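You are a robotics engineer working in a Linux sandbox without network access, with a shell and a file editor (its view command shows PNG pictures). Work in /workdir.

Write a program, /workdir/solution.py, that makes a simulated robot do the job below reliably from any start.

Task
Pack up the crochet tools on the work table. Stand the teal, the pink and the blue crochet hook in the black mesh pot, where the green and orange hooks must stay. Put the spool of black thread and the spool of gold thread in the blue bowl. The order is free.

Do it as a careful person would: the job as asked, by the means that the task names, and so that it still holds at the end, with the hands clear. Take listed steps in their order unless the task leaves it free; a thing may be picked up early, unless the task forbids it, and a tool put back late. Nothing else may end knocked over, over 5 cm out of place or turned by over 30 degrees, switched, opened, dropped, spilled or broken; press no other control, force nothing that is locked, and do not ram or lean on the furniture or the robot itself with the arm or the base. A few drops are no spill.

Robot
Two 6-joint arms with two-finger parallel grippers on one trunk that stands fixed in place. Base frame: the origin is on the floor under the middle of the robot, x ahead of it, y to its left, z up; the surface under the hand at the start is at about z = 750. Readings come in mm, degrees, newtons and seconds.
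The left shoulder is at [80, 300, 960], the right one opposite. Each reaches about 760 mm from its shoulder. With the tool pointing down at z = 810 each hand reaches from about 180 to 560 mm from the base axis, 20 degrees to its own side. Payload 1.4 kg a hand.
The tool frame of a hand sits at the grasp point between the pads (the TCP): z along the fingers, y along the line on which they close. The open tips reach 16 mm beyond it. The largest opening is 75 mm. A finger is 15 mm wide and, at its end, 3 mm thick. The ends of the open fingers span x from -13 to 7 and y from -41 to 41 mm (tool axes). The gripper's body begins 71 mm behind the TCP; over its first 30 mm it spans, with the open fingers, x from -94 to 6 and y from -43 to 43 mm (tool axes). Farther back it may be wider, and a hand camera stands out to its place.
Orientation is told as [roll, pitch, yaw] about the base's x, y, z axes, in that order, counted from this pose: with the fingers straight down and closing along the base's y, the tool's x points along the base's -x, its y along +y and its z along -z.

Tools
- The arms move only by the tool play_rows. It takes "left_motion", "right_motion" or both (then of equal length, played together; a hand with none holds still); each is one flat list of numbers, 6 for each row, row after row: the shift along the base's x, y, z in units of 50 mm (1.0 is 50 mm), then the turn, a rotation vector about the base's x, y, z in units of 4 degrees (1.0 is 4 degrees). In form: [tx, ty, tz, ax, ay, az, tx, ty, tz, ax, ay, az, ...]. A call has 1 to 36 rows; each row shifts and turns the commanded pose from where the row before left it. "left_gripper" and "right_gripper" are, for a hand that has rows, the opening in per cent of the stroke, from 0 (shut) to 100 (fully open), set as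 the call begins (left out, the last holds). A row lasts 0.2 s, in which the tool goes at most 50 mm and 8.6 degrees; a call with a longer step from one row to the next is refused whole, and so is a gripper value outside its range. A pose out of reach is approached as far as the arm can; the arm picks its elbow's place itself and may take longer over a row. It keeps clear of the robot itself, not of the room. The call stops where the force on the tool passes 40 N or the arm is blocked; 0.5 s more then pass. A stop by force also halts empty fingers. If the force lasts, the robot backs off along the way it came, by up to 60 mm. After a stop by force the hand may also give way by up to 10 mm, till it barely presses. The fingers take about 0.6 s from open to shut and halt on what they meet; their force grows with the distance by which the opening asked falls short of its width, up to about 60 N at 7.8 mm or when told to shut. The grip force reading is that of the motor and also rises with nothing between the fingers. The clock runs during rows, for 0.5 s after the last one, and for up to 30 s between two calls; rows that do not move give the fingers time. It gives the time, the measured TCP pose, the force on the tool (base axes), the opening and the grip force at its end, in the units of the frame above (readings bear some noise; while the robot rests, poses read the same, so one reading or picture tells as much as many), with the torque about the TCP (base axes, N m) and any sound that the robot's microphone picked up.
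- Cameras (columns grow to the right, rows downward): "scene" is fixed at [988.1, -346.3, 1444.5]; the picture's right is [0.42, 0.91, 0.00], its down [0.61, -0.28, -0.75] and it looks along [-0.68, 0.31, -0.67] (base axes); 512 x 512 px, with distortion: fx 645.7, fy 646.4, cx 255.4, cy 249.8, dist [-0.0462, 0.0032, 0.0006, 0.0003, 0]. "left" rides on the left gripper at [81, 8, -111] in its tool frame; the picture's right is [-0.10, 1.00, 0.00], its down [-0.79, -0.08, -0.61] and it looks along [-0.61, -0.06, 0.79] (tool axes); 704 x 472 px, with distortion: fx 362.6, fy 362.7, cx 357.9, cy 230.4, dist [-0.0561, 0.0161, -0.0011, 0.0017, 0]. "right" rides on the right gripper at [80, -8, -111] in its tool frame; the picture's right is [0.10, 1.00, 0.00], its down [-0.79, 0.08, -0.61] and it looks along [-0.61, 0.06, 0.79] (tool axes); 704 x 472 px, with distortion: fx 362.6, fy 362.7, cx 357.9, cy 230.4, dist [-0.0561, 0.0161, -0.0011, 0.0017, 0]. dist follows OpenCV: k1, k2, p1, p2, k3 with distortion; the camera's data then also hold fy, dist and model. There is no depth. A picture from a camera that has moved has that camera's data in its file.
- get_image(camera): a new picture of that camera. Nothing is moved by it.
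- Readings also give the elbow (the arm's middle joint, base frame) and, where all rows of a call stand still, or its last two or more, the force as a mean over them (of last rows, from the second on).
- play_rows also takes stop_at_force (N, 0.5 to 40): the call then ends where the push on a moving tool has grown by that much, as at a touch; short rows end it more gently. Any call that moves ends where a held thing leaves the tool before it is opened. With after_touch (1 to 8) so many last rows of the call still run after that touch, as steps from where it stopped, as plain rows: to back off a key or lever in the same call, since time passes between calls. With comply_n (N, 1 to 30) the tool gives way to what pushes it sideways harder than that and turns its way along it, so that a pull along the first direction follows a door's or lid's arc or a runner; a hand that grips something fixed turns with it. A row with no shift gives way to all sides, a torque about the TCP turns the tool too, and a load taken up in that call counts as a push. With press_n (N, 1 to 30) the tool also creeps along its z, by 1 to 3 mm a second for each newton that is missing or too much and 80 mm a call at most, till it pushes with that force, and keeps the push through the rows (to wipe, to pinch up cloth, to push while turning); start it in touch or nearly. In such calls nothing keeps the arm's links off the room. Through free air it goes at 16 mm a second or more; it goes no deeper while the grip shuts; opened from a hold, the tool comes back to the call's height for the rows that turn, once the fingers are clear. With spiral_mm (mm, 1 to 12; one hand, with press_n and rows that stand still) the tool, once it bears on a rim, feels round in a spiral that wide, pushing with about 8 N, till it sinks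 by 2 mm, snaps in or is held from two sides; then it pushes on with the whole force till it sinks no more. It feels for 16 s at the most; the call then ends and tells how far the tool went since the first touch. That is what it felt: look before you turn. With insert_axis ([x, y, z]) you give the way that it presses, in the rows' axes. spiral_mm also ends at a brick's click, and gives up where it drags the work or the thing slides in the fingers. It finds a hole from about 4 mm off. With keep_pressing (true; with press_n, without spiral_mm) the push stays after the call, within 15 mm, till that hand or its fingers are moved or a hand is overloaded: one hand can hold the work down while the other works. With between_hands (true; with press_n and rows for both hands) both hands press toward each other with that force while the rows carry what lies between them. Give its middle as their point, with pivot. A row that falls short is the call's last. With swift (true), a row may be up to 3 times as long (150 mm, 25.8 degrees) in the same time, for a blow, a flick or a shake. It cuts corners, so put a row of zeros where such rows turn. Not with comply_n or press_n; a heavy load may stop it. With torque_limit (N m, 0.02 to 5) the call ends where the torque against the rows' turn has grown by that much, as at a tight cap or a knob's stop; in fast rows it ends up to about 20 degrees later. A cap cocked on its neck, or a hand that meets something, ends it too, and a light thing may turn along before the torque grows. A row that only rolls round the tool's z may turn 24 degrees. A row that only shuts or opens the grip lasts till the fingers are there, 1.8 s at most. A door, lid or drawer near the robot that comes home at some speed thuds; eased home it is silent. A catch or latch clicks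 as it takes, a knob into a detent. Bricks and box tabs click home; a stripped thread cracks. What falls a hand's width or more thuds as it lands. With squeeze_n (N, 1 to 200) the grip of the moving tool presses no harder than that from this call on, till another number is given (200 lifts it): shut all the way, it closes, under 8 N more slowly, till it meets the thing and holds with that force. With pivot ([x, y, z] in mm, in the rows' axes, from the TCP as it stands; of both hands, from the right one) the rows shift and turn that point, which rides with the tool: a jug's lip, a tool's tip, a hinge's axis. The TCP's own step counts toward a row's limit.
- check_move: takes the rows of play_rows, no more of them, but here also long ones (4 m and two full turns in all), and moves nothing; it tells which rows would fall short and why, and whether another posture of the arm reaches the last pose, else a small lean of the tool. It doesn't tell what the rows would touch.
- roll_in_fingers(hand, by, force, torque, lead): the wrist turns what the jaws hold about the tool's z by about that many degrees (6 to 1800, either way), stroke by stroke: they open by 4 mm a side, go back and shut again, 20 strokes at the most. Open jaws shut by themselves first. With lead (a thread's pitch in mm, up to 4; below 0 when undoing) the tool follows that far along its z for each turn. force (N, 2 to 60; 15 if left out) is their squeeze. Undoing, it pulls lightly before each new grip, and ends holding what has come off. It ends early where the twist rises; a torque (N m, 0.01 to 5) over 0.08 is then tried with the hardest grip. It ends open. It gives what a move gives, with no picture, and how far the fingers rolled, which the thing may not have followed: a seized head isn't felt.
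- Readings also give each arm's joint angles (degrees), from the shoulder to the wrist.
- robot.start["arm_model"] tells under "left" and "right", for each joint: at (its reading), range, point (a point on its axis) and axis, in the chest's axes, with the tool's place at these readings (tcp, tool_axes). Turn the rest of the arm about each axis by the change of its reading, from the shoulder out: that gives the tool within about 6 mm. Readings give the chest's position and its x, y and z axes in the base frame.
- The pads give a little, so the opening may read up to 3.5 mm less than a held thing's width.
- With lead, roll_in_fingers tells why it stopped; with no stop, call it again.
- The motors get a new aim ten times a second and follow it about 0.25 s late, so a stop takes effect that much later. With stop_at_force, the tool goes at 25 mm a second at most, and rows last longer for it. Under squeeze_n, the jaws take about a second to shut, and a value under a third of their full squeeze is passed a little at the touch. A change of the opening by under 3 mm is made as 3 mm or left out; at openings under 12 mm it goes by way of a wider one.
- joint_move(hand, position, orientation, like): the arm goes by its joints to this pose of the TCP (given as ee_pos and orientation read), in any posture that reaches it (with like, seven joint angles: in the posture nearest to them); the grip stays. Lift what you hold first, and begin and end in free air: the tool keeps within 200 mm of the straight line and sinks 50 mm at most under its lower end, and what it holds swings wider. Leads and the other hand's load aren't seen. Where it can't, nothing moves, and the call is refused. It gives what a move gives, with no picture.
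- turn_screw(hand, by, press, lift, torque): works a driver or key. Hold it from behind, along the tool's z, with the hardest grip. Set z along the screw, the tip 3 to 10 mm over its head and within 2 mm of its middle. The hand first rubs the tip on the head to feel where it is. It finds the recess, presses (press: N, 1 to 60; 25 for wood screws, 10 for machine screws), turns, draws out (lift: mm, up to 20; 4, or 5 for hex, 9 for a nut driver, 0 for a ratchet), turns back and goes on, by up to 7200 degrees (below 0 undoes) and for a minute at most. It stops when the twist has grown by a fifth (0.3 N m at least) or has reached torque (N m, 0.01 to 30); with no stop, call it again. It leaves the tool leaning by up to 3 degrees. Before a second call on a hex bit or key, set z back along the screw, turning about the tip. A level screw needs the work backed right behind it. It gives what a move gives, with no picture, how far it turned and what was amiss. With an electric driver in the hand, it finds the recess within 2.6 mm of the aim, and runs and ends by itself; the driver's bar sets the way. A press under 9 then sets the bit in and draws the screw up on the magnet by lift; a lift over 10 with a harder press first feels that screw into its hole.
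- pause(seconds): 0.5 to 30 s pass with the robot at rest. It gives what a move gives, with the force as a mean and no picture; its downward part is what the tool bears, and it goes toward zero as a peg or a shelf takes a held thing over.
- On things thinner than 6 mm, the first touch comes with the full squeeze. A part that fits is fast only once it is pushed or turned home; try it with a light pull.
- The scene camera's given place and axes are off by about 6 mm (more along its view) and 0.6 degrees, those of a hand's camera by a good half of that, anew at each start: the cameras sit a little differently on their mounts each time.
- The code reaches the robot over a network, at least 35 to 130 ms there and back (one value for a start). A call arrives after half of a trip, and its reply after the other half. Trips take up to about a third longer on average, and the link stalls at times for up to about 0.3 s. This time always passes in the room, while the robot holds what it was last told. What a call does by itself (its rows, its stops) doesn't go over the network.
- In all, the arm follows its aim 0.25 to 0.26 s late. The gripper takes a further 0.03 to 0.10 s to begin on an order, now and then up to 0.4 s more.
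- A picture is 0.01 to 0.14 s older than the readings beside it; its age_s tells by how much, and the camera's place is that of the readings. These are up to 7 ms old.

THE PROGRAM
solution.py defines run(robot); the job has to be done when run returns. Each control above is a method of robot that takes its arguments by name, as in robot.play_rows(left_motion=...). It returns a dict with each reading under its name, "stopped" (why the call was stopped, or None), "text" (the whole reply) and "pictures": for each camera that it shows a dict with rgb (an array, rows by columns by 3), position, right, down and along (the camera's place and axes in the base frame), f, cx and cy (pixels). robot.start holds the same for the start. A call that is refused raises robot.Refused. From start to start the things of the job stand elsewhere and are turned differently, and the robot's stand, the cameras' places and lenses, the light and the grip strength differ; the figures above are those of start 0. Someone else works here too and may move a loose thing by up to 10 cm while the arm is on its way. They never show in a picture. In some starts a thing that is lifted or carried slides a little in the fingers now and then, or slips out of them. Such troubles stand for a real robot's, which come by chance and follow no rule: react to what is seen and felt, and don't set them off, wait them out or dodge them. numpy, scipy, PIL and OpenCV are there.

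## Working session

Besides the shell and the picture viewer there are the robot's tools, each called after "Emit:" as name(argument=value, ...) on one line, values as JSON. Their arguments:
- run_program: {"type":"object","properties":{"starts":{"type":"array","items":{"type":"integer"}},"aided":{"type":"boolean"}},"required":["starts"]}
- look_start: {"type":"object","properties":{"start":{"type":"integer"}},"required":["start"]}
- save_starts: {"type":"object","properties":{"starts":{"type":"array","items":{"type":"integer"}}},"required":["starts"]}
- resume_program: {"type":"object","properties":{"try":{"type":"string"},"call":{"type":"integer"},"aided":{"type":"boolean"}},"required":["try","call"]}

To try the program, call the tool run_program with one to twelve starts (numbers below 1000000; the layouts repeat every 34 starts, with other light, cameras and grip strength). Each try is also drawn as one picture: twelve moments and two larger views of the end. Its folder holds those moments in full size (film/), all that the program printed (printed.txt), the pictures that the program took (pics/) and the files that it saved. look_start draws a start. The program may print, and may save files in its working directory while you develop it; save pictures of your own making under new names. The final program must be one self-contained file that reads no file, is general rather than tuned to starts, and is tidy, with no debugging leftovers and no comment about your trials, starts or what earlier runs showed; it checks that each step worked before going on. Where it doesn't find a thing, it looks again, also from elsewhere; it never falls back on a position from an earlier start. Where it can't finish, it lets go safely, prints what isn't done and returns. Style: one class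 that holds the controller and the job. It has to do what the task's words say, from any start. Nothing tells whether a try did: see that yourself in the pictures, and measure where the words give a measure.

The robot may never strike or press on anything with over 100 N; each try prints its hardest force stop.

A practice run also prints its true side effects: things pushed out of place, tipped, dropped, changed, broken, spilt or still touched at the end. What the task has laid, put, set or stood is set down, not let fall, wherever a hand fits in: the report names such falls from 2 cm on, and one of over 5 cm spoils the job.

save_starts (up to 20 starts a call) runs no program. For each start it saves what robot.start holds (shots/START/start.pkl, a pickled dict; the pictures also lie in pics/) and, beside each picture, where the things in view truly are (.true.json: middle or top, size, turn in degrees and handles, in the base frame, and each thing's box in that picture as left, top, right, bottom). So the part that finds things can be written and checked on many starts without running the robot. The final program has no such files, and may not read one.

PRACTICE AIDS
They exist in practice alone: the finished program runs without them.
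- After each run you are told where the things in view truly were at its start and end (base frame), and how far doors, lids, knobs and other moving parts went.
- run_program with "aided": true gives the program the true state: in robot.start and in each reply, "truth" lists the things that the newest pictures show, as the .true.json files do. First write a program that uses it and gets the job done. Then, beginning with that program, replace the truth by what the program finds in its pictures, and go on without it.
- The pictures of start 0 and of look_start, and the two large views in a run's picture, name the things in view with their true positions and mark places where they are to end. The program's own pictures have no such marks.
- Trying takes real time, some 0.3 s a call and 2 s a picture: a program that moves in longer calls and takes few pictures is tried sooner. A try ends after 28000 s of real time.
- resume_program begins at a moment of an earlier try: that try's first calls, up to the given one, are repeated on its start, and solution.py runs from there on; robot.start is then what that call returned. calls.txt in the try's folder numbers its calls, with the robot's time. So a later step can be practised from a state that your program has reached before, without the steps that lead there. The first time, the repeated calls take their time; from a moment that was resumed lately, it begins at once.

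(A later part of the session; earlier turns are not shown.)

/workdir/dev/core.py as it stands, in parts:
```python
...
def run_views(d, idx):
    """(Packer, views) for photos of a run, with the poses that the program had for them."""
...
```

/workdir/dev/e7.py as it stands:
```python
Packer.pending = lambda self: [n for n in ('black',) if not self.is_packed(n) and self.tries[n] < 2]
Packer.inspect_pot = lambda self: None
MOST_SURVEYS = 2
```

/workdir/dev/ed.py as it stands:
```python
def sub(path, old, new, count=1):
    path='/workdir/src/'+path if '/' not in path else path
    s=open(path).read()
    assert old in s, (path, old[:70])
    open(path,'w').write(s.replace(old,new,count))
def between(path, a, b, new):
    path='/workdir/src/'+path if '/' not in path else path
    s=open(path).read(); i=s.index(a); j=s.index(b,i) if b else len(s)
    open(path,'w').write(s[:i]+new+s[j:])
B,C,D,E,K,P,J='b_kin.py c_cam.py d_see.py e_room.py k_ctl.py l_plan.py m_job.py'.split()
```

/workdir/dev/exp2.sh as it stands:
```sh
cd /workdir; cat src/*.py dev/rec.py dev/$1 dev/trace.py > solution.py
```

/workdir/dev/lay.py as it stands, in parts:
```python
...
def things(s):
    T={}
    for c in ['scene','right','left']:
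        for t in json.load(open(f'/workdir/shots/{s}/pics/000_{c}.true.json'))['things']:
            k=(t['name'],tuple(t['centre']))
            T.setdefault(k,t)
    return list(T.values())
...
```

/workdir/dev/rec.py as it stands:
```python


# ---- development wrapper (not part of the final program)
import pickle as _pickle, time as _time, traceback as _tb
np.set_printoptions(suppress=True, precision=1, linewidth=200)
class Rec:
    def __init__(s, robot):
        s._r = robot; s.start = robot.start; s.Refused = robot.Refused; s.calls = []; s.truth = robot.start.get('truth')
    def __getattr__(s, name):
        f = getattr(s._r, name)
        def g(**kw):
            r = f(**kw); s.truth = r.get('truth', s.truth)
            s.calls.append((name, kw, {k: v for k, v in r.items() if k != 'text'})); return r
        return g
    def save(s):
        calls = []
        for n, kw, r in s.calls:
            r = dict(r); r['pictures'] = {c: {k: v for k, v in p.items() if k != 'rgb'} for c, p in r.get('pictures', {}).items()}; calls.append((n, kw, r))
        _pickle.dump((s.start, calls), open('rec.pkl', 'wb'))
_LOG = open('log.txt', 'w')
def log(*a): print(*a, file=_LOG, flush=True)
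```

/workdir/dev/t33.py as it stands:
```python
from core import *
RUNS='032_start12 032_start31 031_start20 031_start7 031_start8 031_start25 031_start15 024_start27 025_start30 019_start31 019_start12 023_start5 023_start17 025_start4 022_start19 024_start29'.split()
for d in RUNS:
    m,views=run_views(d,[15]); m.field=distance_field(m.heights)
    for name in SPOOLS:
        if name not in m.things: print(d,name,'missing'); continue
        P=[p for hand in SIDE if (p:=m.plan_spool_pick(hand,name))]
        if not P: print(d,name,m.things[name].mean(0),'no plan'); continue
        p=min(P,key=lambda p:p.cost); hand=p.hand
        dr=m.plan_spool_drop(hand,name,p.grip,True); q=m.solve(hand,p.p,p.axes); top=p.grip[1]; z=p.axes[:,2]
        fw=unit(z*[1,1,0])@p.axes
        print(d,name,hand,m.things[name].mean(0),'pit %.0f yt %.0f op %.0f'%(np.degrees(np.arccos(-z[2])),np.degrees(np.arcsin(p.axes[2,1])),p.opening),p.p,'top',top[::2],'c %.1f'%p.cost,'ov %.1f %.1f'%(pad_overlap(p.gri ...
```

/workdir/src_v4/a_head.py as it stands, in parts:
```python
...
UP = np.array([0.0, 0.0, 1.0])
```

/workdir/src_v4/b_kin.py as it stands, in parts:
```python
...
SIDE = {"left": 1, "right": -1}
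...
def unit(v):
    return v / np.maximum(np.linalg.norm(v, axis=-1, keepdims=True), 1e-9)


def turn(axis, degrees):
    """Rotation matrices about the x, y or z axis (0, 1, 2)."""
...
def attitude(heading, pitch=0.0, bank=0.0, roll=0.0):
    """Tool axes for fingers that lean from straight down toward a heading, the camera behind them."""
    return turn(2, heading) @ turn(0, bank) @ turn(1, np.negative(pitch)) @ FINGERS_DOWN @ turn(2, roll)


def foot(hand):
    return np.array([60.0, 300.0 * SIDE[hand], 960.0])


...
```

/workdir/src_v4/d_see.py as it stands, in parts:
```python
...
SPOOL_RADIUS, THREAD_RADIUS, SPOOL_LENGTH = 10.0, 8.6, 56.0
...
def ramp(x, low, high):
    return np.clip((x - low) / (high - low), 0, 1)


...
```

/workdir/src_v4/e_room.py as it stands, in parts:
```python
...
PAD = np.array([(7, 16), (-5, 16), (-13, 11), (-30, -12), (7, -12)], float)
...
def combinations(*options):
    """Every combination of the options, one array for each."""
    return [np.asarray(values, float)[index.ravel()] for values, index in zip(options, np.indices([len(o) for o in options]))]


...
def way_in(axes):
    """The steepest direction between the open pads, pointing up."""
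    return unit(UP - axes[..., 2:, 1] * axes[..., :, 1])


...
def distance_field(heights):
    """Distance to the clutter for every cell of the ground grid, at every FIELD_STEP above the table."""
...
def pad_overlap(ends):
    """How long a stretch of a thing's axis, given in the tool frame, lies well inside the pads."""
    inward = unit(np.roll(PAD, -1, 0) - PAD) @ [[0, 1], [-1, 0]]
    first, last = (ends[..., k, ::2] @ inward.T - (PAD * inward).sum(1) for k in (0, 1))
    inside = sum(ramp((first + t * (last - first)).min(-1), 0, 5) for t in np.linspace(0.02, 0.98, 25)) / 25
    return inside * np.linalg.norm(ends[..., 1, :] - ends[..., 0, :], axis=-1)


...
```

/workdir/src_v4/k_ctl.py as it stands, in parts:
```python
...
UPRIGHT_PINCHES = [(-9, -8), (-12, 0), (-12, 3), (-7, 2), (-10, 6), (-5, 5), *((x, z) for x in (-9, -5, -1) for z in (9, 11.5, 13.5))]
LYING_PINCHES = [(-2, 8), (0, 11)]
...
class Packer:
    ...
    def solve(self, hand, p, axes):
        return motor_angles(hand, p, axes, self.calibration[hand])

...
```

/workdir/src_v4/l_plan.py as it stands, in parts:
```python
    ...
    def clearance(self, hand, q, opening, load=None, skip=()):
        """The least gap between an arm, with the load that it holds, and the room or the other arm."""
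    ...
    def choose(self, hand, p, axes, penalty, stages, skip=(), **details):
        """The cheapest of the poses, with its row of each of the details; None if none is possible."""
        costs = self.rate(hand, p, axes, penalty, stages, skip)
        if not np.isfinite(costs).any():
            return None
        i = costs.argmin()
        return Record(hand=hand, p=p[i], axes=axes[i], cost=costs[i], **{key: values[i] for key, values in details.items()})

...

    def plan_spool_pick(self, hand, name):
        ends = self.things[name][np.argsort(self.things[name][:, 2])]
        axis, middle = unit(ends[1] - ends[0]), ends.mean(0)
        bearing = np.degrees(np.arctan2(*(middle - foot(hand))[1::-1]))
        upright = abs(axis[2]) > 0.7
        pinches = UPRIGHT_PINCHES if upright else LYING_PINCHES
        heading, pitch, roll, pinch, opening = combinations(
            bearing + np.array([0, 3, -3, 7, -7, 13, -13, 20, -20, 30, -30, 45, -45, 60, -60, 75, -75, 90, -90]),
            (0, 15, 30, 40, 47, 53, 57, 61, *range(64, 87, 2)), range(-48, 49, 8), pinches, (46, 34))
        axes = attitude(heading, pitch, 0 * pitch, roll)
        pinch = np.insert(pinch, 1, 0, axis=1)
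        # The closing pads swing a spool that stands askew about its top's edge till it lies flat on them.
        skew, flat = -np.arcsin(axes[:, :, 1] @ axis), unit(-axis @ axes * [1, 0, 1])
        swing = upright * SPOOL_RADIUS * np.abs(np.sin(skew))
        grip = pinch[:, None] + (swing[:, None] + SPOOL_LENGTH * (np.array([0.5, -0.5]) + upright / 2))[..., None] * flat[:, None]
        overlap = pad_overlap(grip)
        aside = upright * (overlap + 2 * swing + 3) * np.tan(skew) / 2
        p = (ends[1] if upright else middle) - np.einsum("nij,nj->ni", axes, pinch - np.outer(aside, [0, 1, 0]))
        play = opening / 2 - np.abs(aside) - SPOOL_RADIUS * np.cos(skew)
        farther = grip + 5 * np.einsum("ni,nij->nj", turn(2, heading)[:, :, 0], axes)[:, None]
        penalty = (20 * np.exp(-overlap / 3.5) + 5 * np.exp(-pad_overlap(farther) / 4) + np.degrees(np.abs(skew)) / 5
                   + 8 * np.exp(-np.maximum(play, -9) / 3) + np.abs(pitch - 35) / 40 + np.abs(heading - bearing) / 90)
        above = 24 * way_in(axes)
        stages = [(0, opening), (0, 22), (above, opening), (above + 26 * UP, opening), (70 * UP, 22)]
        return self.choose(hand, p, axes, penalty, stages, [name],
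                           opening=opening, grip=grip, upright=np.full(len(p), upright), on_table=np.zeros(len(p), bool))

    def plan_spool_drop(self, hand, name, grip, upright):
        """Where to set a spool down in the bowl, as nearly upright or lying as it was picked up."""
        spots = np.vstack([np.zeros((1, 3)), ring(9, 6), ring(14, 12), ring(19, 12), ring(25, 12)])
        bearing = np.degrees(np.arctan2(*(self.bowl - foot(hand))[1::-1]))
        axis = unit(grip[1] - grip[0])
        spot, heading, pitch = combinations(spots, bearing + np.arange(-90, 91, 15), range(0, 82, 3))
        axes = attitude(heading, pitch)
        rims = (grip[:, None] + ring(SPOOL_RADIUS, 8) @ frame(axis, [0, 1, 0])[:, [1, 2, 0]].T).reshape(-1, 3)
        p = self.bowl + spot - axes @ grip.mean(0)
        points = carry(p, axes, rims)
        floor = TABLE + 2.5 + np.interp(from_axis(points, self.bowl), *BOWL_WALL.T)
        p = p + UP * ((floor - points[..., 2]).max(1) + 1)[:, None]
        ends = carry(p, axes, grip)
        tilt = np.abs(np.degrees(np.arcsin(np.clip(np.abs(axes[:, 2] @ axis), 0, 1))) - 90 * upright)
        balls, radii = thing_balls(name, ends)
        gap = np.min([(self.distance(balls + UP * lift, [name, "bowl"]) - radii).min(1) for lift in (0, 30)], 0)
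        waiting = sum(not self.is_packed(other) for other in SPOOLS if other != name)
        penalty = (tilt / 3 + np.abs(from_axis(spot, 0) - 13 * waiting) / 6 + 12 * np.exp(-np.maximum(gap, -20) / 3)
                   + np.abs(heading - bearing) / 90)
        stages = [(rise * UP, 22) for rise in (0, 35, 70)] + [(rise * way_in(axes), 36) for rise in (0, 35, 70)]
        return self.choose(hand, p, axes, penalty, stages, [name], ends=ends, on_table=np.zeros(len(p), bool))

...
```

```bash
cd /workdir; cp -r src src_v5; cd dev; python - <<'E'
from ed import *
s=open(P).read()
a=s.index("    def plan_spool_pick"); b=s.index("    def plan_spool_drop")
new='''    def plan_spool_pick(self, hand, name):
        """A grip on a spool; round one that is poor, as at the limit of reach, the search goes on in finer steps."""
        ends = self.things[name][np.argsort(self.things[name][:, 2])]
        upright = unit(ends[1] - ends[0])[2] > 0.7
        options = np.column_stack(combinations(
            (0, 3, -3, 7, -7, 13, -13, 20, -20, 30, -30, 45, -45, 60, -60, 75, -75, 90, -90),
            (0, 15, 30, 40, 47, 53, 57, 61, *range(64, 87, 2)), range(-48, 49, 8), UPRIGHT_PINCHES if upright else LYING_PINCHES, (46, 34)))
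        plan = self.choose_spool_grip(hand, name, ends, upright, options)
        for spread in (1, 0.6, 0.3):
            if plan and plan.cost > 15:
                options = plan.option + spread * self.chance.normal(size=(12000, 6)) * [3, 2, 5, 3 * upright, 3 * upright, 0]
                plan = self.choose_spool_grip(hand, name, ends, upright, np.vstack([plan.option, options]))
        return plan

    def choose_spool_grip(self, hand, name, ends, upright, options):
        """The best of the options: heading from the arm's bearing, pitch, roll, the pinch's x and z, and opening."""
        veer, pitch, roll, x, z, opening = options.T
        axis, middle = unit(ends[1] - ends[0]), ends.mean(0)
        heading = veer + np.degrees(np.arctan2(*(middle - foot(hand))[1::-1]))
        axes, pinch = attitude(heading, pitch, 0 * pitch, roll), np.column_stack([x, 0 * x, z])
        # The closing pads swing a spool that stands askew about its top's edge till it lies flat on them.
        skew, flat = -np.arcsin(axes[:, :, 1] @ axis), unit(-axis @ axes * [1, 0, 1])
        swing = upright * SPOOL_RADIUS * np.abs(np.sin(skew))
        grip = pinch[:, None] + (swing[:, None] + SPOOL_LENGTH * (np.array([0.5, -0.5]) + upright / 2))[..., None] * flat[:, None]
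        overlap = pad_overlap(grip)
        aside = upright * (overlap + 2 * swing + 3) * np.tan(skew) / 2
        p = (ends[1] if upright else middle) - np.einsum("nij,nj->ni", axes, pinch - np.outer(aside, [0, 1, 0]))
        play = opening / 2 - np.abs(aside) - SPOOL_RADIUS * np.cos(skew)
        farther = grip + 5 * np.einsum("ni,nij->nj", turn(2, heading)[:, :, 0], axes)[:, None]
        # The lower pad then meets it with its corner, which has to reach past the spool's axis.
        past = ((PAD[0] - pinch[:, ::2]) * flat[:, ::-2] * [-1, 1]).sum(1)
        penalty = (20 * np.exp(-overlap / 3.5) + 5 * np.exp(-pad_overlap(farther) / 4) + np.degrees(np.abs(skew)) / 5
                   + 16 * ramp(swing, 1, 4) * np.exp(-np.maximum(past, 0) / 4)
                   + 8 * np.exp(-np.maximum(play, -9) / 3) + np.abs(pitch - 35) / 40 + np.abs(veer) / 90)
        above = 24 * way_in(axes)
        stages = [(0, opening), (0, 22), (above, opening), (above + 26 * UP, opening), (70 * UP, 22)]
        return self.choose(hand, p, axes, penalty, stages, [name], option=options,
                           opening=opening, grip=grip, upright=np.full(len(p), upright), on_table=np.zeros(len(p), bool))

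'''
open(P,'w').write(s[:a]+new+s[b:])
E
cat > t47.py <<'E'
from core import *
import time
RUNS='032_start12 035_start80 033_start46 032_start31 031_start7 037_start109 023_start5 035_start39 031_start25'.split()
for d in RUNS:
    m,views=run_views(d,[15]); m.field=distance_field(m.heights); name='black'
    for rep in range(2):
        t=time.time(); P=[p for hand in SIDE if (p:=m.plan_spool_pick(hand,name))]; t=time.time()-t
        if not P: print(d,name,m.things[name].mean(0),'no plan'); continue
        p=min(P,key=lambda p:p.cost); hand=p.hand
        dr=m.plan_spool_drop(hand,name,p.grip,True); q=m.solve(hand,p.p,p.axes); top=p.grip[1]; z=p.axes[:,2]
        flat=unit(p.grip[0]-p.grip[1]); past=((PAD[0]-top[::2])*flat[::-2]*[-1,1]).sum()
        print(d,hand,p.option,'skew %.0f'%(np.degrees(np.arcsin(p.axes[2,1]))),'top',top[::2],'c %.1f'%p.cost,'ov %.1f past %.1f'%(pad_overlap(p.grip),past),'q3 %.1f'%q[2],'room %.1f'%m.clearance(hand,q,p.opening,skip=[name]),dr and 'drop %.1f'%dr.cost,'t %.1f'%t)
E
python t47.py
```

```text
Traceback (most recent call last):
  File "<stdin>", line 2, in <module>
FileNotFoundError: [Errno 2] No such file or directory: 'l_plan.py'
Traceback (most recent call last):
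  File "/workdir/dev/t47.py", line 12, in <module>
    print(d,hand,p.option,'skew %.0f'%(np.degrees(np.arcsin(p.axes[2,1]))),'top',top[::2],'c %.1f'%p.cost,'ov %.1f past %.1f'%(pad_overlap(p.grip),past),'q3 %.1f'%q[2],'room %.1f'%m.clearance(hand,q,p.opening,skip=[name]),dr and 'drop %.1f'%dr.cost,'t %.1f'%t)
                 ^^^^^^^^
AttributeError: 'types.SimpleNamespace' object has no attribute 'option'
```

```bash
cd /workdir/dev; cat > p5.py <<'E'
P='/workdir/src/l_plan.py'
s=open(P).read()
a=s.index("    def plan_spool_pick"); b=s.index("    def plan_spool_drop")
new='''    def plan_spool_pick(self, hand, name):
        """A grip on a spool; round one that is poor, as at the limit of reach, the search goes on in finer steps."""
        ends = self.things[name][np.argsort(self.things[name][:, 2])]
        upright = unit(ends[1] - ends[0])[2] > 0.7
        options = np.column_stack(combinations(
            (0, 3, -3, 7, -7, 13, -13, 20, -20, 30, -30, 45, -45, 60, -60, 75, -75, 90, -90),
            (0, 15, 30, 40, 47, 53, 57, 61, *range(64, 87, 2)), range(-48, 49, 8), UPRIGHT_PINCHES if upright else LYING_PINCHES, (46, 34)))
        plan = self.choose_spool_grip(hand, name, ends, upright, options)
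        for spread in (1, 0.6, 0.3):
            if plan and plan.cost > 15:
                options = plan.option + spread * self.chance.normal(size=(12000, 6)) * [3, 2, 5, 3 * upright, 3 * upright, 0]
                plan = self.choose_spool_grip(hand, name, ends, upright, np.vstack([plan.option, options]))
        return plan

    def choose_spool_grip(self, hand, name, ends, upright, options):
        """The best of the options: heading from the arm's bearing, pitch, roll, the pinch's x and z, and opening."""
        veer, pitch, roll, x, z, opening = options.T
        axis, middle = unit(ends[1] - ends[0]), ends.mean(0)
        heading = veer + np.degrees(np.arctan2(*(middle - foot(hand))[1::-1]))
        axes, pinch = attitude(heading, pitch, 0 * pitch, roll), np.column_stack([x, 0 * x, z])
        # The closing pads swing a spool that stands askew about its top's edge till it lies flat on them.
        skew, flat = -np.arcsin(axes[:, :, 1] @ axis), unit(-axis @ axes * [1, 0, 1])
        swing = upright * SPOOL_RADIUS * np.abs(np.sin(skew))
        grip = pinch[:, None] + (swing[:, None] + SPOOL_LENGTH * (np.array([0.5, -0.5]) + upright / 2))[..., None] * flat[:, None]
        overlap = pad_overlap(grip)
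        aside = upright * (overlap + 2 * swing + 3) * np.tan(skew) / 2
        p = (ends[1] if upright else middle) - np.einsum("nij,nj->ni", axes, pinch - np.outer(aside, [0, 1, 0]))
        play = opening / 2 - np.abs(aside) - SPOOL_RADIUS * np.cos(skew)
        farther = grip + 5 * np.einsum("ni,nij->nj", turn(2, heading)[:, :, 0], axes)[:, None]
        # The lower pad then meets it with its corner, which has to reach past the spool's axis.
        past = ((PAD[0] - pinch[:, ::2]) * flat[:, ::-2] * [-1, 1]).sum(1)
        penalty = (20 * np.exp(-overlap / 3.5) + 5 * np.exp(-pad_overlap(farther) / 4) + np.degrees(np.abs(skew)) / 5
                   + 16 * ramp(swing, 1, 4) * np.exp(-np.maximum(past, 0) / 4)
                   + 8 * np.exp(-np.maximum(play, -9) / 3) + np.abs(pitch - 35) / 40 + np.abs(veer) / 90)
        above = 24 * way_in(axes)
        stages = [(0, opening), (0, 22), (above, opening), (above + 26 * UP, opening), (70 * UP, 22)]
        return self.choose(hand, p, axes, penalty, stages, [name], option=options,
                           opening=opening, grip=grip, upright=np.full(len(p), upright), on_table=np.zeros(len(p), bool))

'''
open(P,'w').write(s[:a]+new+s[b:])
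E
python p5.py; python t47.py
```

```text
032_start12 right [ 17.6  73.6 -45.   -7.1   4.6  46. ] skew -43 top [-0.9  7.2] c 32.3 ov 5.8 past 5.1 q3 30.7 room 2.8 drop 0.7 t 9.8
032_start12 right [ 16.6  73.1 -47.   -7.    4.   46. ] skew -44 top [-0.6  6.9] c 32.3 ov 5.6 past 5.2 q3 30.8 room 3.2 drop 0.3 t 9.9
035_start80 right [ 17.2  73.8 -46.2  -6.9   5.1  46. ] skew -44 top [-0.5  7.8] c 34.0 ov 5.4 past 4.7 q3 30.9 room 2.9 drop 0.7 t 9.3
035_start80 right [ 16.5  73.2 -47.5  -6.1   5.   46. ] skew -45 top [0.4 7.9] c 34.1 ov 4.5 past 4.7 q3 30.7 room 4.2 drop 0.3 t 10.1
033_start46 right [ 17.   73.2 -47.6  -6.9   3.9  46. ] skew -45 top [-0.5  6.8] c 31.3 ov 5.4 past 5.3 q3 30.7 room 4.5 drop 0.4 t 10.7
033_start46 right [ 17.   73.2 -47.5  -6.8   4.1  46. ] skew -45 top [-0.4  6.9] c 31.4 ov 5.3 past 5.2 q3 30.8 room 4.5 drop 0.3 t 10.4
032_start31 left [-2.  71.8  5.9 -1.1 12.  46. ] skew 6 top [-0.2 12.3] c 21.9 ov 3.5 past 1.3 q3 31.1 room 6.8 drop 0.4 t 7.1
032_start31 left [-2.1 71.8  5.7 -1.3 12.  46. ] skew 5 top [-0.4 12.3] c 22.1 ov 3.5 past 1.2 q3 31.1 room 6.4 drop 0.4 t 7.0
031_start7 right [  8.5  72.2 -12.3  -2.    9.8  34. ] skew -12 top [-0.  10.4] c 25.4 ov 4.7 past 3.1 q3 30.7 room 5.4 drop 0.5 t 8.2
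031_start7 right [ 10.   72.2 -10.2  -1.3  11.   34. ] skew -10 top [ 0.3 11.5] c 25.3 ov 4.0 past 2.2 q3 30.7 room 6.3 drop 0.4 t 7.1
037_start109 right [-7.1 71.1 30.5 -5.5  4.6 46. ] skew 29 top [-1.1  6.4] c 22.9 ov 6.1 past 6.0 q3 30.8 room 6.7 drop 0.6 t 9.2
037_start109 right [-6.6 71.  30.2 -5.5  5.  46. ] skew 28 top [-1.1  6.7] c 22.9 ov 6.1 past 5.6 q3 30.9 room 7.2 drop 0.6 t 9.1
023_start5 left [-3. 70.  8. -5.  5. 46.] skew 8 top [-3.8  5.5] c 12.6 ov 8.8 past 6.2 q3 32.3 room 5.5 drop 0.7 t 2.7
023_start5 left [-3. 70.  8. -5.  5. 46.] skew 8 top [-3.8  5.5] c 12.6 ov 8.8 past 6.2 q3 32.3 room 5.5 drop 0.7 t 2.5
035_start39 left [-3. 70.  8. -5.  5. 46.] skew 8 top [-3.8  5.5] c 11.6 ov 8.8 past 6.2 q3 34.7 room 5.4 drop 0.7 t 2.6
035_start39 left [-3. 70.  8. -5.  5. 46.] skew 8 top [-3.8  5.5] c 11.6 ov 8.8 past 6.2 q3 34.7 room 5.4 drop 0.7 t 2.6
031_start25 right [-7. 68.  0. -7.  2. 46.] skew 0 top [-7.  2.] c 11.3 ov 12.4 past 7.7 q3 38.0 room 5.6 drop 1.0 t 8.5
031_start25 right [-7. 68.  0. -7.  2. 46.] skew 0 top [-7.  2.] c 11.3 ov 12.4 past 7.7 q3 38.0 room 5.6 drop 1.0 t 7.7
```

```bash
cd /workdir/dev; python - <<'E'
from ed import *
sub(P,'''        # The lower pad then meets it with its corner, which has to reach past the spool's axis.
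        past = ((PAD[0] - pinch[:, ::2]) * flat[:, ::-2] * [-1, 1]).sum(1)
''','''        # The pads' ends have to reach past the axis where they first touch: at the flange or, if askew, at their corner.
        first = PAD[0, 0] + ramp(swing, 2.5, 1) * (np.clip(x, PAD[1, 0], PAD[0, 0]) - PAD[0, 0])
        past = (PAD[0, 1] - z) * flat[:, 0] - (first - x) * flat[:, 2]
''')
sub(P,'''                   + 16 * ramp(swing, 1, 4) * np.exp(-np.maximum(past, 0) / 4)
                   + 8 * np.exp(-np.maximum(play, -9) / 3) + np.abs(pitch - 35) / 40 + np.abs(veer) / 90)
''','''                   + 22 * upright * np.exp(-np.maximum(past, 0) / 2.5) + 8 * np.exp(-np.maximum(play, -9) / 3)
                   + np.abs(pitch - 35) / 40 + np.abs(veer) / 90)
''')
E
python t47.py | awk 'NR%2==1'; python t33.py 2>&1 | cut -c1-220 | awk '{ if ($0 !~ /c (1[5-9]|[23][0-9])\./) print }' | sed -E 's/\[ *[0-9]+\.[0-9]* +-?[0-9.]+ +[0-9. ]+\]//g'
```

```text
032_start12 right [ 16.4  73.  -47.3  -7.4   4.   46. ] skew -45 top [-1.   6.9] c 30.8 ov 6.2 past 5.0 q3 30.7 room 3.1 drop 0.4 t 8.7
035_start80 right [ 16.6  73.3 -46.9  -7.1   5.   46. ] skew -44 top [-0.7  7.8] c 32.5 ov 5.7 past 4.4 q3 30.7 room 3.2 drop 0.4 t 7.7
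033_start46 right [ 17.   73.2 -47.6  -6.9   3.9  46. ] skew -45 top [-0.5  6.8] c 29.7 ov 5.4 past 5.3 q3 30.7 room 4.5 drop 0.4 t 8.9
032_start31 left [-6.9 73.2 26.4 -5.2  6.  46. ] skew 25 top [-1.1  7.3] c 21.0 ov 6.0 past 5.6 q3 30.7 room 7.7 drop 1.1 t 7.1
031_start7 right [  5.8  72.9 -17.3  -2.    7.4  34. ] skew -17 top [0.7 8.2] c 26.2 ov 4.0 past 5.5 q3 30.7 room 4.5 drop 0.4 t 8.0
037_start109 right [-6.1 71.  30.7 -5.8  4.7 46. ] skew 29 top [-1.3  6.5] c 21.3 ov 6.3 past 5.8 q3 30.8 room 6.7 drop 0.6 t 8.6
023_start5 left [-3. 70.  8. -5.  5. 46.] skew 8 top [-3.8  5.5] c 12.8 ov 8.8 past 6.2 q3 32.3 room 5.5 drop 0.7 t 2.7
035_start39 left [-3. 70.  8. -5.  5. 46.] skew 8 top [-3.8  5.5] c 11.8 ov 8.8 past 6.2 q3 34.7 room 5.4 drop 0.7 t 2.7
031_start25 right [-7. 68.  0. -7.  2. 46.] skew 0 top [-7.  2.] c 11.5 ov 12.4 past 7.7 q3 38.0 room 5.6 drop 1.0 t 8.3
032_start12 gold left  pit 64 yt 0 op 34  top [-7.  2.] c 3.2 ov 12.9 14.9 q3 55 margin 25 room 14.1 drop 0.8
032_start31 gold left  pit 66 yt 0 op 46  top [-7.  2.] c 2.9 ov 12.6 14.7 q3 43 margin 13 room 16.8 drop 0.4
031_start20 black left  pit 64 yt 0 op 46  top [-12.   0.] c 1.8 ov 18.3 19.0 q3 55 margin 25 room 20.0 drop 0.8
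031_start20 gold left  pit 68 yt 0 op 34  top [-7.  2.] c 6.5 ov 12.4 14.4 q3 42 margin 12 room 6.9 drop 1.1
031_start7 gold left  pit 57 yt 0 op 46  top [-12.   0.] c 2.0 ov 19.8 15.1 q3 56 margin 26 room 17.3 drop 0.5
031_start8 black right  pit 64 yt 7 op 46  top [-10.9   3.6] c 10.0 ov 17.2 8.7 q3 37 margin 7 room 6.5 drop 0.7
031_start8 gold left  pit 47 yt 0 op 46  top [-9. -8.] c 0.6 ov 18.4 23.1 q3 68 margin 38 room 28.4 drop 1.3
031_start25 black right  pit 68 yt 0 op 46  top [-7.  2.] c 11.5 ov 12.4 14.4 q3 38 margin 8 room 5.6 drop 1.0
031_start25 gold left  pit 53 yt 0 op 46  top [-9. -8.] c 0.9 ov 16.8 20.6 q3 61 margin 31 room 27.4 drop 1.5
031_start15 black right  pit 57 yt 0 op 46  top [-12.   0.] c 3.5 ov 19.8 15.1 q3 52 margin 22 room 9.6 drop 0.5
031_start15 gold left  pit 61 yt 0 op 46  top [-9. -8.] c 1.6 ov 15.3 18.1 q3 58 margin 28 room 16.8 drop 1.7
024_start27 black left  pit 47 yt 0 op 46  top [-9. -8.] c 0.7 ov 18.4 23.1 q3 62 margin 32 room 23.9 drop 1.3
024_start27 gold left  pit 66 yt 0 op 46  top [-7.  2.] c 2.7 ov 12.6 14.7 q3 47 margin 17 room 15.5 drop 0.5
025_start30 black left  pit 66 yt 0 op 46  top [-7.  2.] c 3.0 ov 12.6 14.7 q3 55 margin 25 room 11.9 drop 0.4
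025_start30 gold left  pit 47 yt 0 op 46  top [-9. -8.] c 0.6 ov 18.4 23.1 q3 69 margin 39 room 30.2 drop 1.2
019_start31 gold left  pit 66 yt 0 op 46  top [-7.  2.] c 2.8 ov 12.6 14.7 q3 44 margin 14 room 16.6 drop 0.4
019_start12 gold left  pit 64 yt 0 op 34  top [-7.  2.] c 3.0 ov 12.9 14.9 q3 55 margin 25 room 15.0 drop 0.8
023_start5 black left  pit 70 yt 8 op 46  top [-3.8  5.5] c 12.8 ov 8.8 8.9 q3 32 margin 2 room 5.5 drop 0.7
023_start5 gold right  pit 68 yt 0 op 46  top [-5.  5.] c 8.0 ov 10.3 9.9 q3 35 margin 5 room 8.5 drop 0.8
023_start17 black right  pit 66 yt 0 op 46  top [-7.  2.] c 3.1 ov 12.6 14.7 q3 48 margin 18 room 18.0 drop 0.5
023_start17 gold left  pit 57 yt 0 op 46  top [-12.   0.] c 2.1 ov 19.8 15.1 q3 60 margin 30 room 17.4 drop 0.9
025_start4 black left  pit 64 yt 0 op 46  top [-7.  2.] c 2.2 ov 12.9 14.9 q3 51 margin 21 room 19.2 drop 0.8
025_start4 gold left  pit 40 yt 0 op 46  top [-9. -8.] c 0.5 ov 21.0 23.9 q3 102 margin 72 room 32.7 drop 1.1
022_start19 black left  pit 66 yt 0 op 46  top [-7.  2.] c 2.8 ov 12.6 14.7 q3 49 margin 19 room 14.9 drop 0.6
022_start19 gold left  pit 61 yt 0 op 46  top [-9. -8.] c 2.4 ov 15.3 18.1 q3 51 margin 21 room 12.8 drop 1.7
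024_start29 black right  pit 66 yt 0 op 46  top [-7.  2.] c 3.0 ov 12.6 14.7 q3 50 margin 20 room 12.7 drop 0.5
024_start29 gold left  pit 40 yt 0 op 46  top [-9. -8.] c 0.5 ov 21.0 23.9 q3 106 margin 69 room 27.4 drop 10.0
```

```bash
cd /workdir; sh dev/exp2.sh e7.py
```

```text
(no output)
```

Emit:
run_program(starts=[114,148,182,216,143,133])

```text
start 114: the program ran to its end; ended at 163 s after 66 calls; force stops 0; side effects: none; picture: runs/041_start114/film.png
truly, at the start (base frame, mm): crochet hook middle [570.0, 124.0, 752.0], turned 90.0 degrees; hook pot middle [670.0, -220.0, 799.0], turned 0.0 degrees; crochet hook middle [468.0, 14.0, 752.0], turned -80.0 degrees; crochet hook middle [530.0, 95.0, 753.0], turned 90.0 degrees; thread spool middle [780.0, -28.0, 778.0], turned 113.0 degrees; sorting bowl middle [587.0, -63.0, 773.0], turned -90.0 degrees; thread spool middle [734.0, 91.0, 778.0], turned -108.0 degrees; crochet hook middle [661.0, -210.0, 817.0], turned 95.0 degrees; crochet hook middle [677.0, -209.0, 817.0], turned 96.0 degrees; wool needle middle [615.0, 40.0, 751.0], turned 158.0 degrees; fringed eye patch middle [746.0, 279.0, 752.0], its own corners [[631.0, 226.0, 752.0], [828.0, 174.0, 752.0], [865.0, 316.0, 752.0], [673.0, 391.0, 752.0]], 100% lying open; yarn end middle [742.0, -212.0, 751.0]; banded yarn skein middle [712.0, -95.0, 774.0]; part-used yarn skein middle [786.0, -128.0, 769.0]; yarn skein middle [703.0, 9.0, 770.0]
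truly, at the end (base frame, mm): crochet hook middle [570.0, 124.0, 752.0], turned 90.0 degrees; hook pot middle [670.0, -220.0, 799.0], turned 0.0 degrees; crochet hook middle [468.0, 14.0, 752.0], turned -80.0 degrees; crochet hook middle [530.0, 95.0, 753.0], turned 90.0 degrees; thread spool middle [580.0, -67.0, 764.0], turned -155.0 degrees; sorting bowl middle [587.0, -63.0, 773.0], turned -90.0 degrees; thread spool middle [734.0, 91.0, 778.0], turned -108.0 degrees; crochet hook middle [661.0, -210.0, 817.0], turned 95.0 degrees; crochet hook middle [677.0, -209.0, 817.0], turned 96.0 degrees
Not done, or not seen in its place: the gold spool, the teal hook, the pink hook, the blue hook.

start 148: the program ran to its end; ended at 169 s after 69 calls; force stops 0; side effects: none; picture: runs/041_start148/film.png
truly, at the start (base frame, mm): crochet hook middle [570.0, 124.0, 752.0], turned 90.0 degrees; hook pot middle [670.0, -220.0, 799.0], turned 0.0 degrees; crochet hook middle [468.0, 14.0, 752.0], turned -80.0 degrees; crochet hook middle [530.0, 95.0, 753.0], turned 90.0 degrees; thread spool middle [780.0, -28.0, 778.0], turned 113.0 degrees; sorting bowl middle [587.0, -63.0, 773.0], turned -90.0 degrees; thread spool middle [734.0, 91.0, 778.0], turned -108.0 degrees; crochet hook middle [661.0, -210.0, 817.0], turned 95.0 degrees; crochet hook middle [677.0, -209.0, 817.0], turned 96.0 degrees; wool needle middle [615.0, 40.0, 751.0], turned 158.0 degrees; fringed eye patch middle [746.0, 279.0, 752.0], its own corners [[631.0, 226.0, 752.0], [828.0, 174.0, 752.0], [865.0, 316.0, 752.0], [673.0, 391.0, 752.0]], 100% lying open; yarn end middle [742.0, -212.0, 751.0]; banded yarn skein middle [712.0, -95.0, 774.0]; part-used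 yarn skein middle [786.0, -128.0, 769.0]; yarn skein middle [703.0, 9.0, 770.0]
truly, at the end (base frame, mm): crochet hook middle [570.0, 124.0, 752.0], turned 90.0 degrees; hook pot middle [670.0, -220.0, 799.0], turned 0.0 degrees; crochet hook middle [468.0, 14.0, 752.0], turned -80.0 degrees; crochet hook middle [530.0, 95.0, 753.0], turned 90.0 degrees; thread spool middle [595.0, -54.0, 782.0], turned 88.0 degrees; sorting bowl middle [587.0, -63.0, 773.0], turned -90.0 degrees; thread spool middle [734.0, 91.0, 778.0], turned -108.0 degrees; crochet hook middle [661.0, -210.0, 817.0], turned 95.0 degrees; crochet hook middle [677.0, -209.0, 817.0], turned 96.0 degrees
Not done, or not seen in its place: the gold spool, the teal hook, the pink hook, the blue hook.

start 182: the program ran to its end; ended at 168 s after 70 calls; force stops 0; side effects: none; picture: runs/041_start182/film.png
truly, at the start (base frame, mm): crochet hook middle [570.0, 124.0, 752.0], turned 90.0 degrees; hook pot middle [670.0, -220.0, 799.0], turned 0.0 degrees; crochet hook middle [468.0, 14.0, 752.0], turned -80.0 degrees; crochet hook middle [530.0, 95.0, 753.0], turned 90.0 degrees; thread spool middle [780.0, -28.0, 778.0], turned 113.0 degrees; sorting bowl middle [587.0, -63.0, 773.0], turned -90.0 degrees; thread spool middle [734.0, 91.0, 778.0], turned -108.0 degrees; crochet hook middle [661.0, -210.0, 817.0], turned 95.0 degrees; crochet hook middle [677.0, -209.0, 817.0], turned 96.0 degrees; wool needle middle [615.0, 40.0, 751.0], turned 158.0 degrees; fringed eye patch middle [746.0, 279.0, 752.0], its own corners [[631.0, 226.0, 752.0], [828.0, 174.0, 752.0], [865.0, 316.0, 752.0], [673.0, 391.0, 752.0]], 100% lying open; yarn end middle [742.0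, -212.0, 751.0]; banded yarn skein middle [712.0, -95.0, 774.0]; part-used yarn skein middle [786.0, -128.0, 769.0]; yarn skein middle [703.0, 9.0, 770.0]
truly, at the end (base frame, mm): crochet hook middle [570.0, 124.0, 752.0], turned 90.0 degrees; hook pot middle [670.0, -220.0, 799.0], turned 0.0 degrees; crochet hook middle [468.0, 14.0, 752.0], turned -80.0 degrees; crochet hook middle [530.0, 95.0, 753.0], turned 90.0 degrees; thread spool middle [594.0, -49.0, 782.0], turned 88.0 degrees; sorting bowl middle [587.0, -63.0, 773.0], turned -90.0 degrees; thread spool middle [734.0, 91.0, 778.0], turned -108.0 degrees; crochet hook middle [661.0, -210.0, 817.0], turned 95.0 degrees; crochet hook middle [677.0, -209.0, 817.0], turned 96.0 degrees
Not done, or not seen in its place: the gold spool, the teal hook, the pink hook, the blue hook.

start 216: the program ran to its end; ended at 201 s after 84 calls; force stops 0; side effects: none; picture: runs/041_start216/film.png
truly, at the start (base frame, mm): crochet hook middle [570.0, 124.0, 752.0], turned 90.0 degrees; hook pot middle [670.0, -220.0, 799.0], turned 0.0 degrees; crochet hook middle [468.0, 14.0, 752.0], turned -80.0 degrees; crochet hook middle [530.0, 95.0, 753.0], turned 90.0 degrees; thread spool middle [780.0, -28.0, 778.0], turned 113.0 degrees; sorting bowl middle [587.0, -63.0, 773.0], turned -90.0 degrees; thread spool middle [734.0, 91.0, 778.0], turned -108.0 degrees; crochet hook middle [661.0, -210.0, 817.0], turned 95.0 degrees; crochet hook middle [677.0, -209.0, 817.0], turned 96.0 degrees; wool needle middle [615.0, 40.0, 751.0], turned 158.0 degrees; fringed eye patch middle [746.0, 279.0, 752.0], its own corners [[631.0, 226.0, 752.0], [828.0, 174.0, 752.0], [865.0,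 316.0, 752.0], [673.0, 391.0, 752.0]], 100% lying open; yarn end middle [742.0, -212.0, 751.0]; banded yarn skein middle [712.0, -95.0, 774.0]; part-used yarn skein middle [786.0, -128.0, 769.0]; yarn skein middle [703.0, 9.0, 770.0]
truly, at the end (base frame, mm): crochet hook middle [570.0, 124.0, 752.0], turned 90.0 degrees; hook pot middle [670.0, -220.0, 799.0], turned 0.0 degrees; crochet hook middle [468.0, 14.0, 752.0], turned -80.0 degrees; crochet hook middle [530.0, 95.0, 753.0], turned 90.0 degrees; thread spool middle [772.0, 7.0, 760.0], turned -148.0 degrees; sorting bowl middle [587.0, -63.0, 773.0], turned -90.0 degrees; thread spool middle [734.0, 91.0, 778.0], turned -108.0 degrees; crochet hook middle [661.0, -210.0, 817.0], turned 95.0 degrees; crochet hook middle [677.0, -209.0, 817.0], turned 96.0 degrees
Looking again, because the black spool is not between the fingers.
Not done, or not seen in its place: the black spool, the gold spool, the teal hook, the pink hook, the blue hook.

start 143: the program ran to its end; ended at 162 s after 66 calls; force stops 0; side effects: none; picture: runs/041_start143/film.png
truly, at the start (base frame, mm): crochet hook middle [570.0, 74.0, 752.0], turned 90.0 degrees; hook pot middle [670.0, -270.0, 799.0], turned 0.0 degrees; crochet hook middle [477.0, -165.0, 752.0], turned -100.0 degrees; crochet hook middle [522.0, 128.0, 753.0], turned 95.0 degrees; thread spool middle [762.0, -30.0, 778.0], turned 138.0 degrees; sorting bowl middle [563.0, -109.0, 773.0], turned -1.0 degrees; thread spool middle [678.0, 24.0, 778.0], turned 88.0 degrees; crochet hook middle [661.0, -260.0, 817.0], turned 95.0 degrees; crochet hook middle [677.0, -259.0, 817.0], turned 96.0 degrees; banded yarn skein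 middle [712.0, -145.0, 774.0]; yarn end middle [742.0, -262.0, 751.0]; fringed eye patch middle [746.0, 229.0, 752.0], its own corners [[631.0, 176.0, 752.0], [828.0, 124.0, 752.0], [865.0, 266.0, 752.0], [673.0, 341.0, 752.0]], 100% lying open; wool needle middle [615.0, -10.0, 751.0], turned 158.0 degrees; yarn skein middle [703.0, -41.0, 770.0]; part-used yarn skein middle [786.0, -178.0, 769.0]
truly, at the end (base frame, mm): crochet hook middle [570.0, 74.0, 752.0], turned 90.0 degrees; hook pot middle [670.0, -270.0, 799.0], turned 0.0 degrees; crochet hook middle [477.0, -165.0, 752.0], turned -100.0 degrees; crochet hook middle [522.0, 128.0, 753.0], turned 95.0 degrees; thread spool middle [575.0, -113.0, 782.0], turned 156.0 degrees; sorting bowl middle [563.0, -109.0, 773.0], turned 0.0 degrees; thread spool middle [678.0, 24.0, 778.0], turned 88.0 degrees; crochet hook middle [661.0, -260.0, 817.0], turned 95.0 degrees; crochet hook middle [677.0, -259.0, 817.0], turned 96.0 degrees
Not done, or not seen in its place: the gold spool, the teal hook, the pink hook, the blue hook.

start 133: the program ran to its end; ended at 163 s after 67 calls; force stops 0; side effects: none; picture: runs/041_start133/film.png
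truly, at the start (base frame, mm): crochet hook middle [570.0, 174.0, 752.0], turned 90.0 degrees; hook pot middle [670.0, -170.0, 799.0], turned 0.0 degrees; crochet hook middle [466.0, 164.0, 752.0], turned 88.0 degrees; crochet hook middle [548.0, 57.0, 753.0], turned -10.0 degrees; thread spool middle [773.0, 25.0, 778.0], turned -84.0 degrees; sorting bowl middle [560.0, -40.0, 773.0], turned 0.0 degrees; thread spool middle [769.0, 127.0, 778.0], turned 114.0 degrees; crochet hook middle [661.0, -160.0, 817.0], turned 95.0 degrees; crochet hook middle [677.0, -159.0, 817.0], turned 96.0 degrees; wool needle middle [615.0, 90.0, 751.0], turned 158.0 degrees; fringed eye patch middle [746.0, 329.0, 752.0], its own corners [[631.0, 276.0, 752.0], [828.0, 224.0, 752.0], [865.0, 366.0, 752.0], [673.0, 441.0, 752.0]], 100% lying open; yarn end middle [742.0, -162.0, 751.0]; yarn skein middle [703.0, 59.0, 770.0]; banded yarn skein middle [712.0, -45.0, 774.0]
truly, at the end (base frame, mm): crochet hook middle [570.0, 174.0, 752.0], turned 90.0 degrees; hook pot middle [670.0, -170.0, 799.0], turned 0.0 degrees; crochet hook middle [466.0, 164.0, 752.0], turned 88.0 degrees; crochet hook middle [548.0, 57.0, 753.0], turned -10.0 degrees; thread spool middle [568.0, -57.0, 782.0], turned -79.0 degrees; sorting bowl middle [560.0, -40.0, 773.0], turned 0.0 degrees; thread spool middle [769.0, 127.0, 778.0], turned 114.0 degrees; crochet hook middle [661.0, -160.0, 817.0], turned 95.0 degrees; crochet hook middle [677.0, -159.0, 817.0], turned 96.0 degrees; wool needle middle [615.0, 90.0, 751.0], turned 158.0 degrees
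Not done, or not seen in its place: the gold spool, the teal hook, the pink hook, the blue hook.
```

```bash
cd /workdir; for s in 216 114 148 182; do echo "== $s"; grep -A26 'take_spool black' runs/041_start$s/log.txt | grep -v find_hook | cut -c1-200 | sed -n '3p;7,24p'; done
```

```text
== 216
 plan_spool_pick right black -> <right p[771.1,-29.,794.5] hd40 pit75 yt-44 c31.0 opening=46.00>
  [37] travel right -> at[758.8,-18.9,843.8] err[1.5,0.6,6.2] rot1.0 w60.1 g0 F[-5.8,-2.4,2.]
  [38] settle right 3.00 2 -> at[757.5,-18.3,839.1] err[0.2,1.3,1.5] rot0.2 w60.1 g0 F[1.5,-0.8,-0.7]
  [39] photo #15 right
  aim_at_spool black [778.9,-25.5,750.,778.9,-25.5,806.] -> <ends=[776.4,-24.,749.9,776.4,-24.,805.9] score=0.51>
  plan_spool_pick right black -> <right p[769.1,-27.4,794.4] hd41 pit74 yt-44 c28.8 opening=46.00>
 approach black <right p[771.1,-29.,794.5] hd40 pit75 yt-44 c31.2 opening=46.00> -> <right p[769.1,-27.4,794.4] hd41 pit74 yt-44 c28.8 opening=46.00>
 [39] grasp black <right p[769.1,-27.4,794.4] hd41 pit74 yt-44 c28.8 opening=46.00>
  [40] set_opening right 46.00 -> at[757.8,-18.1,838.7] err[0.5,1.5,1.1] rot0.3 w45.9 g0 F[-4.8,-2.1,2.2]
  [41] glide right [754.9,-18.4,811.5] -> at[754.8,-17.7,816.5] err[-0.1,0.7,5.] rot0.3 w45.9 g0 F[1.7,-0.2,2.]
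  [42] glide right [762.,-22.9,803.] -> at[760.,-25.3,797.3] err[-2.,-2.4,-5.6] rot0.4 w45.9 g0 F[-11.8,-3.6,2.7]
  [43] glide right [769.1,-27.4,794.4] -> at[768.7,-27.8,794.5] err[-0.4,-0.4,0.1] rot0.3 w45.9 g0 F[-15.6,-4.8,4.2]
  [44] photo #16 right
  range_spool [776.4,-24.,778.] -> <middle=[782.,-21.5,772.8] score=0.29>
  [45] glide right [769.2,-25.4,794.6] -> at[769.3,-25.3,795.2] err[0.2,0.1,0.7] rot0.4 w45.9 g0 F[2.5,0.6,0.9]
  [46] set_opening right 0 7 -> at[766.4,-26.4,784.8] err[-2.7,-1.,-9.8] rot0.6 w0.3 g0 F[-2.9,-1.3,1.5]
!!! [46] check_grip: the black spool is not between the fingers
[46] recover 
 [48] set_opening right 46.00 -> at[766.4,-26.6,785.1] err[-2.7,-1.2,-9.5] rot0.6 w46.2 g0 F[-6.,-2.,2.7]
== 114
 plan_spool_pick right black -> <right p[781.2,-32.3,794.7] hd39 pit73 yt-44 c29.3 opening=46.00>
  [37] travel right -> at[767.9,-23.,843.7] err[0.6,-0.1,5.9] rot0.8 w60.1 g0 F[-7.6,-2.8,1.3]
  [38] settle right 3.00 2 -> at[767.5,-23.1,837.3] err[0.1,-0.3,-0.5] rot0.3 w60.1 g0 F[-16.1,-5.3,3.4]
  [39] photo #15 right
  aim_at_spool black [788.8,-29.3,750.,788.8,-29.3,806.] -> <ends=[787.9,-28.8,749.8,787.9,-28.8,805.8] score=0.47>
  plan_spool_pick right black -> <right p[780.6,-31.8,795.1] hd39 pit73 yt-44 c28.5 opening=46.00>
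 approach black <right p[781.2,-32.3,794.7] hd39 pit73 yt-44 c29.5 opening=46.00> -> <right p[780.6,-31.8,795.1] hd39 pit73 yt-44 c28.5 opening=46.00>
 [39] grasp black <right p[780.6,-31.8,795.1] hd39 pit73 yt-44 c28.5 opening=46.00>
  [40] set_opening right 46.00 -> at[767.6,-21.6,838.7] err[0.3,1.2,0.9] rot0.1 w46.0 g0 F[-5.6,-2.8,1.8]
  [41] glide right [766.8,-22.5,812.3] -> at[765.3,-22.9,809.2] err[-1.4,-0.4,-3.1] rot0.7 w46.0 g0 F[-8.9,-2.7,2.8]
  [42] glide right [773.7,-27.2,803.7] -> at[774.9,-26.8,806.2] err[1.3,0.4,2.6] rot0.6 w46.0 g0 F[-10.8,-2.6,2.5]
  [43] glide right [780.6,-31.8,795.1] -> at[780.5,-32.9,793.1] err[-0.1,-1.,-1.9] rot0.3 w46.0 g0 F[-16.8,-4.4,5.1]
  [44] photo #16 right
  range_spool [788.,-28.9,778.] -> <middle=[788.,-39.3,774.5] score=0.29>
  [45] glide right [780.3,-30.,793.5] -> at[780.5,-31.,793.9] err[0.2,-1.1,0.5] rot0.2 w46.0 g0 F[-5.9,-1.,2.7]
  [46] set_opening right 0 7 -> at[784.,-25.7,804.3] err[3.7,4.3,10.9] rot2.6 w20.7 g9 F[7.6,2.3,-1.3]
  [47] glide right [780.6,-31.8,865.1] -> at[778.7,-30.4,851.9] err[-1.9,1.4,-13.1] rot1.1 w19.1 g8 F[7.,2.6,-1.9]
take_spool black -> True
[47] place_spool 
== 148
 plan_spool_pick right black -> <right p[769.,-31.6,794.1] hd41 pit75 yt-44 c29.8 opening=46.00>
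  [37] travel right -> at[759.2,-20.7,846.6] err[4.,1.6,9.3] rot1.2 w60.1 g0 F[-8.7,-2.9,2.]
  [39] settle right 3.00 2 -> at[755.6,-22.4,838.9] err[0.4,-0.1,1.6] rot0.3 w60.1 g0 F[10.9,3.,-4.]
  [40] photo #15 right
  aim_at_spool black [776.2,-28.1,750.,776.2,-28.1,806.] -> <ends=[777.5,-28.2,752.3,777.5,-28.2,808.3] score=0.36>
  plan_spool_pick right black -> <right p[769.1,-31.8,794.7] hd41 pit75 yt-44 c30.5 opening=46.00>
 approach black <right p[769.,-31.6,794.1] hd41 pit75 yt-44 c30.0 opening=46.00> -> <right p[769.1,-31.8,794.7] hd41 pit75 yt-44 c30.5 opening=46.00>
 [40] grasp black <right p[769.1,-31.8,794.7] hd41 pit75 yt-44 c30.5 opening=46.00>
  [41] set_opening right 46.00 -> at[755.3,-22.,840.5] err[0.1,0.3,3.2] rot0.3 w46.0 g0 F[-2.,-1.1,-1.5]
  [42] glide right [755.2,-22.5,811.9] -> at[755.7,-21.7,818.7] err[0.5,0.8,6.8] rot0.7 w46.0 g0 F[-0.3,-1.6,0.9]
  [43] glide right [762.2,-27.1,803.3] -> at[763.3,-27.8,808.3] err[1.1,-0.6,5.1] rot0.9 w46.0 g0 F[-6.2,-0.9,2.4]
  [44] glide right [769.1,-31.8,794.7] -> at[767.7,-32.2,791.9] err[-1.4,-0.4,-2.7] rot0.7 w46.0 g0 F[-14.6,-4.4,3.9]
  [45] photo #16 right
  range_spool [776.8,-28.1,778.] -> <middle=[775.6,-39.2,775.5] score=0.38>
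  [46] glide right [768.7,-30.,792.3] -> at[769.3,-30.6,794.2] err[0.6,-0.6,2.] rot0.3 w46.0 g0 F[-0.1,-1.,1.1]
  [48] settle right 2.00 -> at[769.,-30.2,790.4] err[0.4,-0.2,-1.8] rot0.5 w46.0 g0 F[7.4,2.8,-1.1]
  [49] set_opening right 0 7 -> at[768.7,-23.9,796.8] err[0.1,6.1,4.5] rot1.3 w19.0 g13 F[-2.3,-0.5,1.5]
  [50] glide right [769.1,-31.8,864.7] -> at[765.2,-31.7,847.9] err[-3.8,0.1,-16.7] rot1.7 w19.0 g14 F[-1.4,-0.1,-2.6]
take_spool black -> True
== 182
 plan_spool_pick right black -> <right p[775.1,-29.5,796.6] hd39 pit75 yt-43 c34.1 opening=46.00>
  [37] travel right -> at[763.9,-18.9,848.1] err[1.9,0.9,7.9] rot0.7 w59.9 g0 F[-5.,-2.,1.5]
  [39] settle right 3.00 2 -> at[760.6,-20.6,833.6] err[-1.4,-0.9,-6.6] rot0.5 w59.9 g0 F[4.3,1.1,-1.4]
  [40] photo #15 right
  aim_at_spool black [783.1,-26.5,750.,783.1,-26.5,806.] -> <ends=[783.7,-26.,752.8,783.7,-26.,808.8] score=0.25>
  plan_spool_pick right black -> <right p[774.7,-30.2,795.7] hd38 pit74 yt-43 c34.1 opening=46.00>
 approach black <right p[775.1,-29.5,796.6] hd39 pit75 yt-43 c34.2 opening=46.00> -> <right p[774.7,-30.2,795.7] hd38 pit74 yt-43 c34.1 opening=46.00>
 [40] grasp black <right p[774.7,-30.2,795.7] hd38 pit74 yt-43 c34.1 opening=46.00>
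  [41] set_opening right 46.00 -> at[760.5,-20.4,833.9] err[-1.5,-0.7,-6.3] rot0.5 w45.9 g0 F[3.6,1.5,-1.9]
  [42] glide right [761.6,-20.5,813.3] -> at[762.9,-20.4,820.9] err[1.3,0.1,7.7] rot0.7 w45.9 g0 F[-15.,-5.6,4.9]
  [43] glide right [768.1,-25.4,804.5] -> at[768.8,-25.4,806.9] err[0.7,-0.,2.5] rot0.6 w45.9 g0 F[-9.7,-2.7,3.1]
  [44] glide right [774.7,-30.2,795.7] -> at[773.,-29.9,792.4] err[-1.7,0.3,-3.2] rot0.4 w45.9 g0 F[-13.3,-4.9,3.5]
  [45] photo #16 right
  range_spool [783.1,-26.4,778.] -> <middle=[782.3,-34.1,778.2] score=0.22>
  [46] glide right [774.3,-28.5,792.9] -> at[775.1,-29.,796.1] err[0.8,-0.5,3.3] rot0.2 w45.9 g0 F[-5.8,-1.5,2.6]
  [49] settle right 2.00 -> at[773.3,-28.7,789.5] err[-0.9,-0.2,-3.3] rot0.2 w45.9 g0 F[-7.4,-3.,1.5]
  [50] set_opening right 0 7 -> at[774.4,-27.9,792.7] err[0.2,0.6,-0.1] rot0.3 w19.2 g13 F[9.2,3.,0.2]
  [51] glide right [774.7,-30.2,865.7] -> at[772.2,-30.4,852.8] err[-2.4,-0.2,-12.9] rot1.3 w19.2 g13 F[8.8,4.,-4.1]
take_spool black -> True
```

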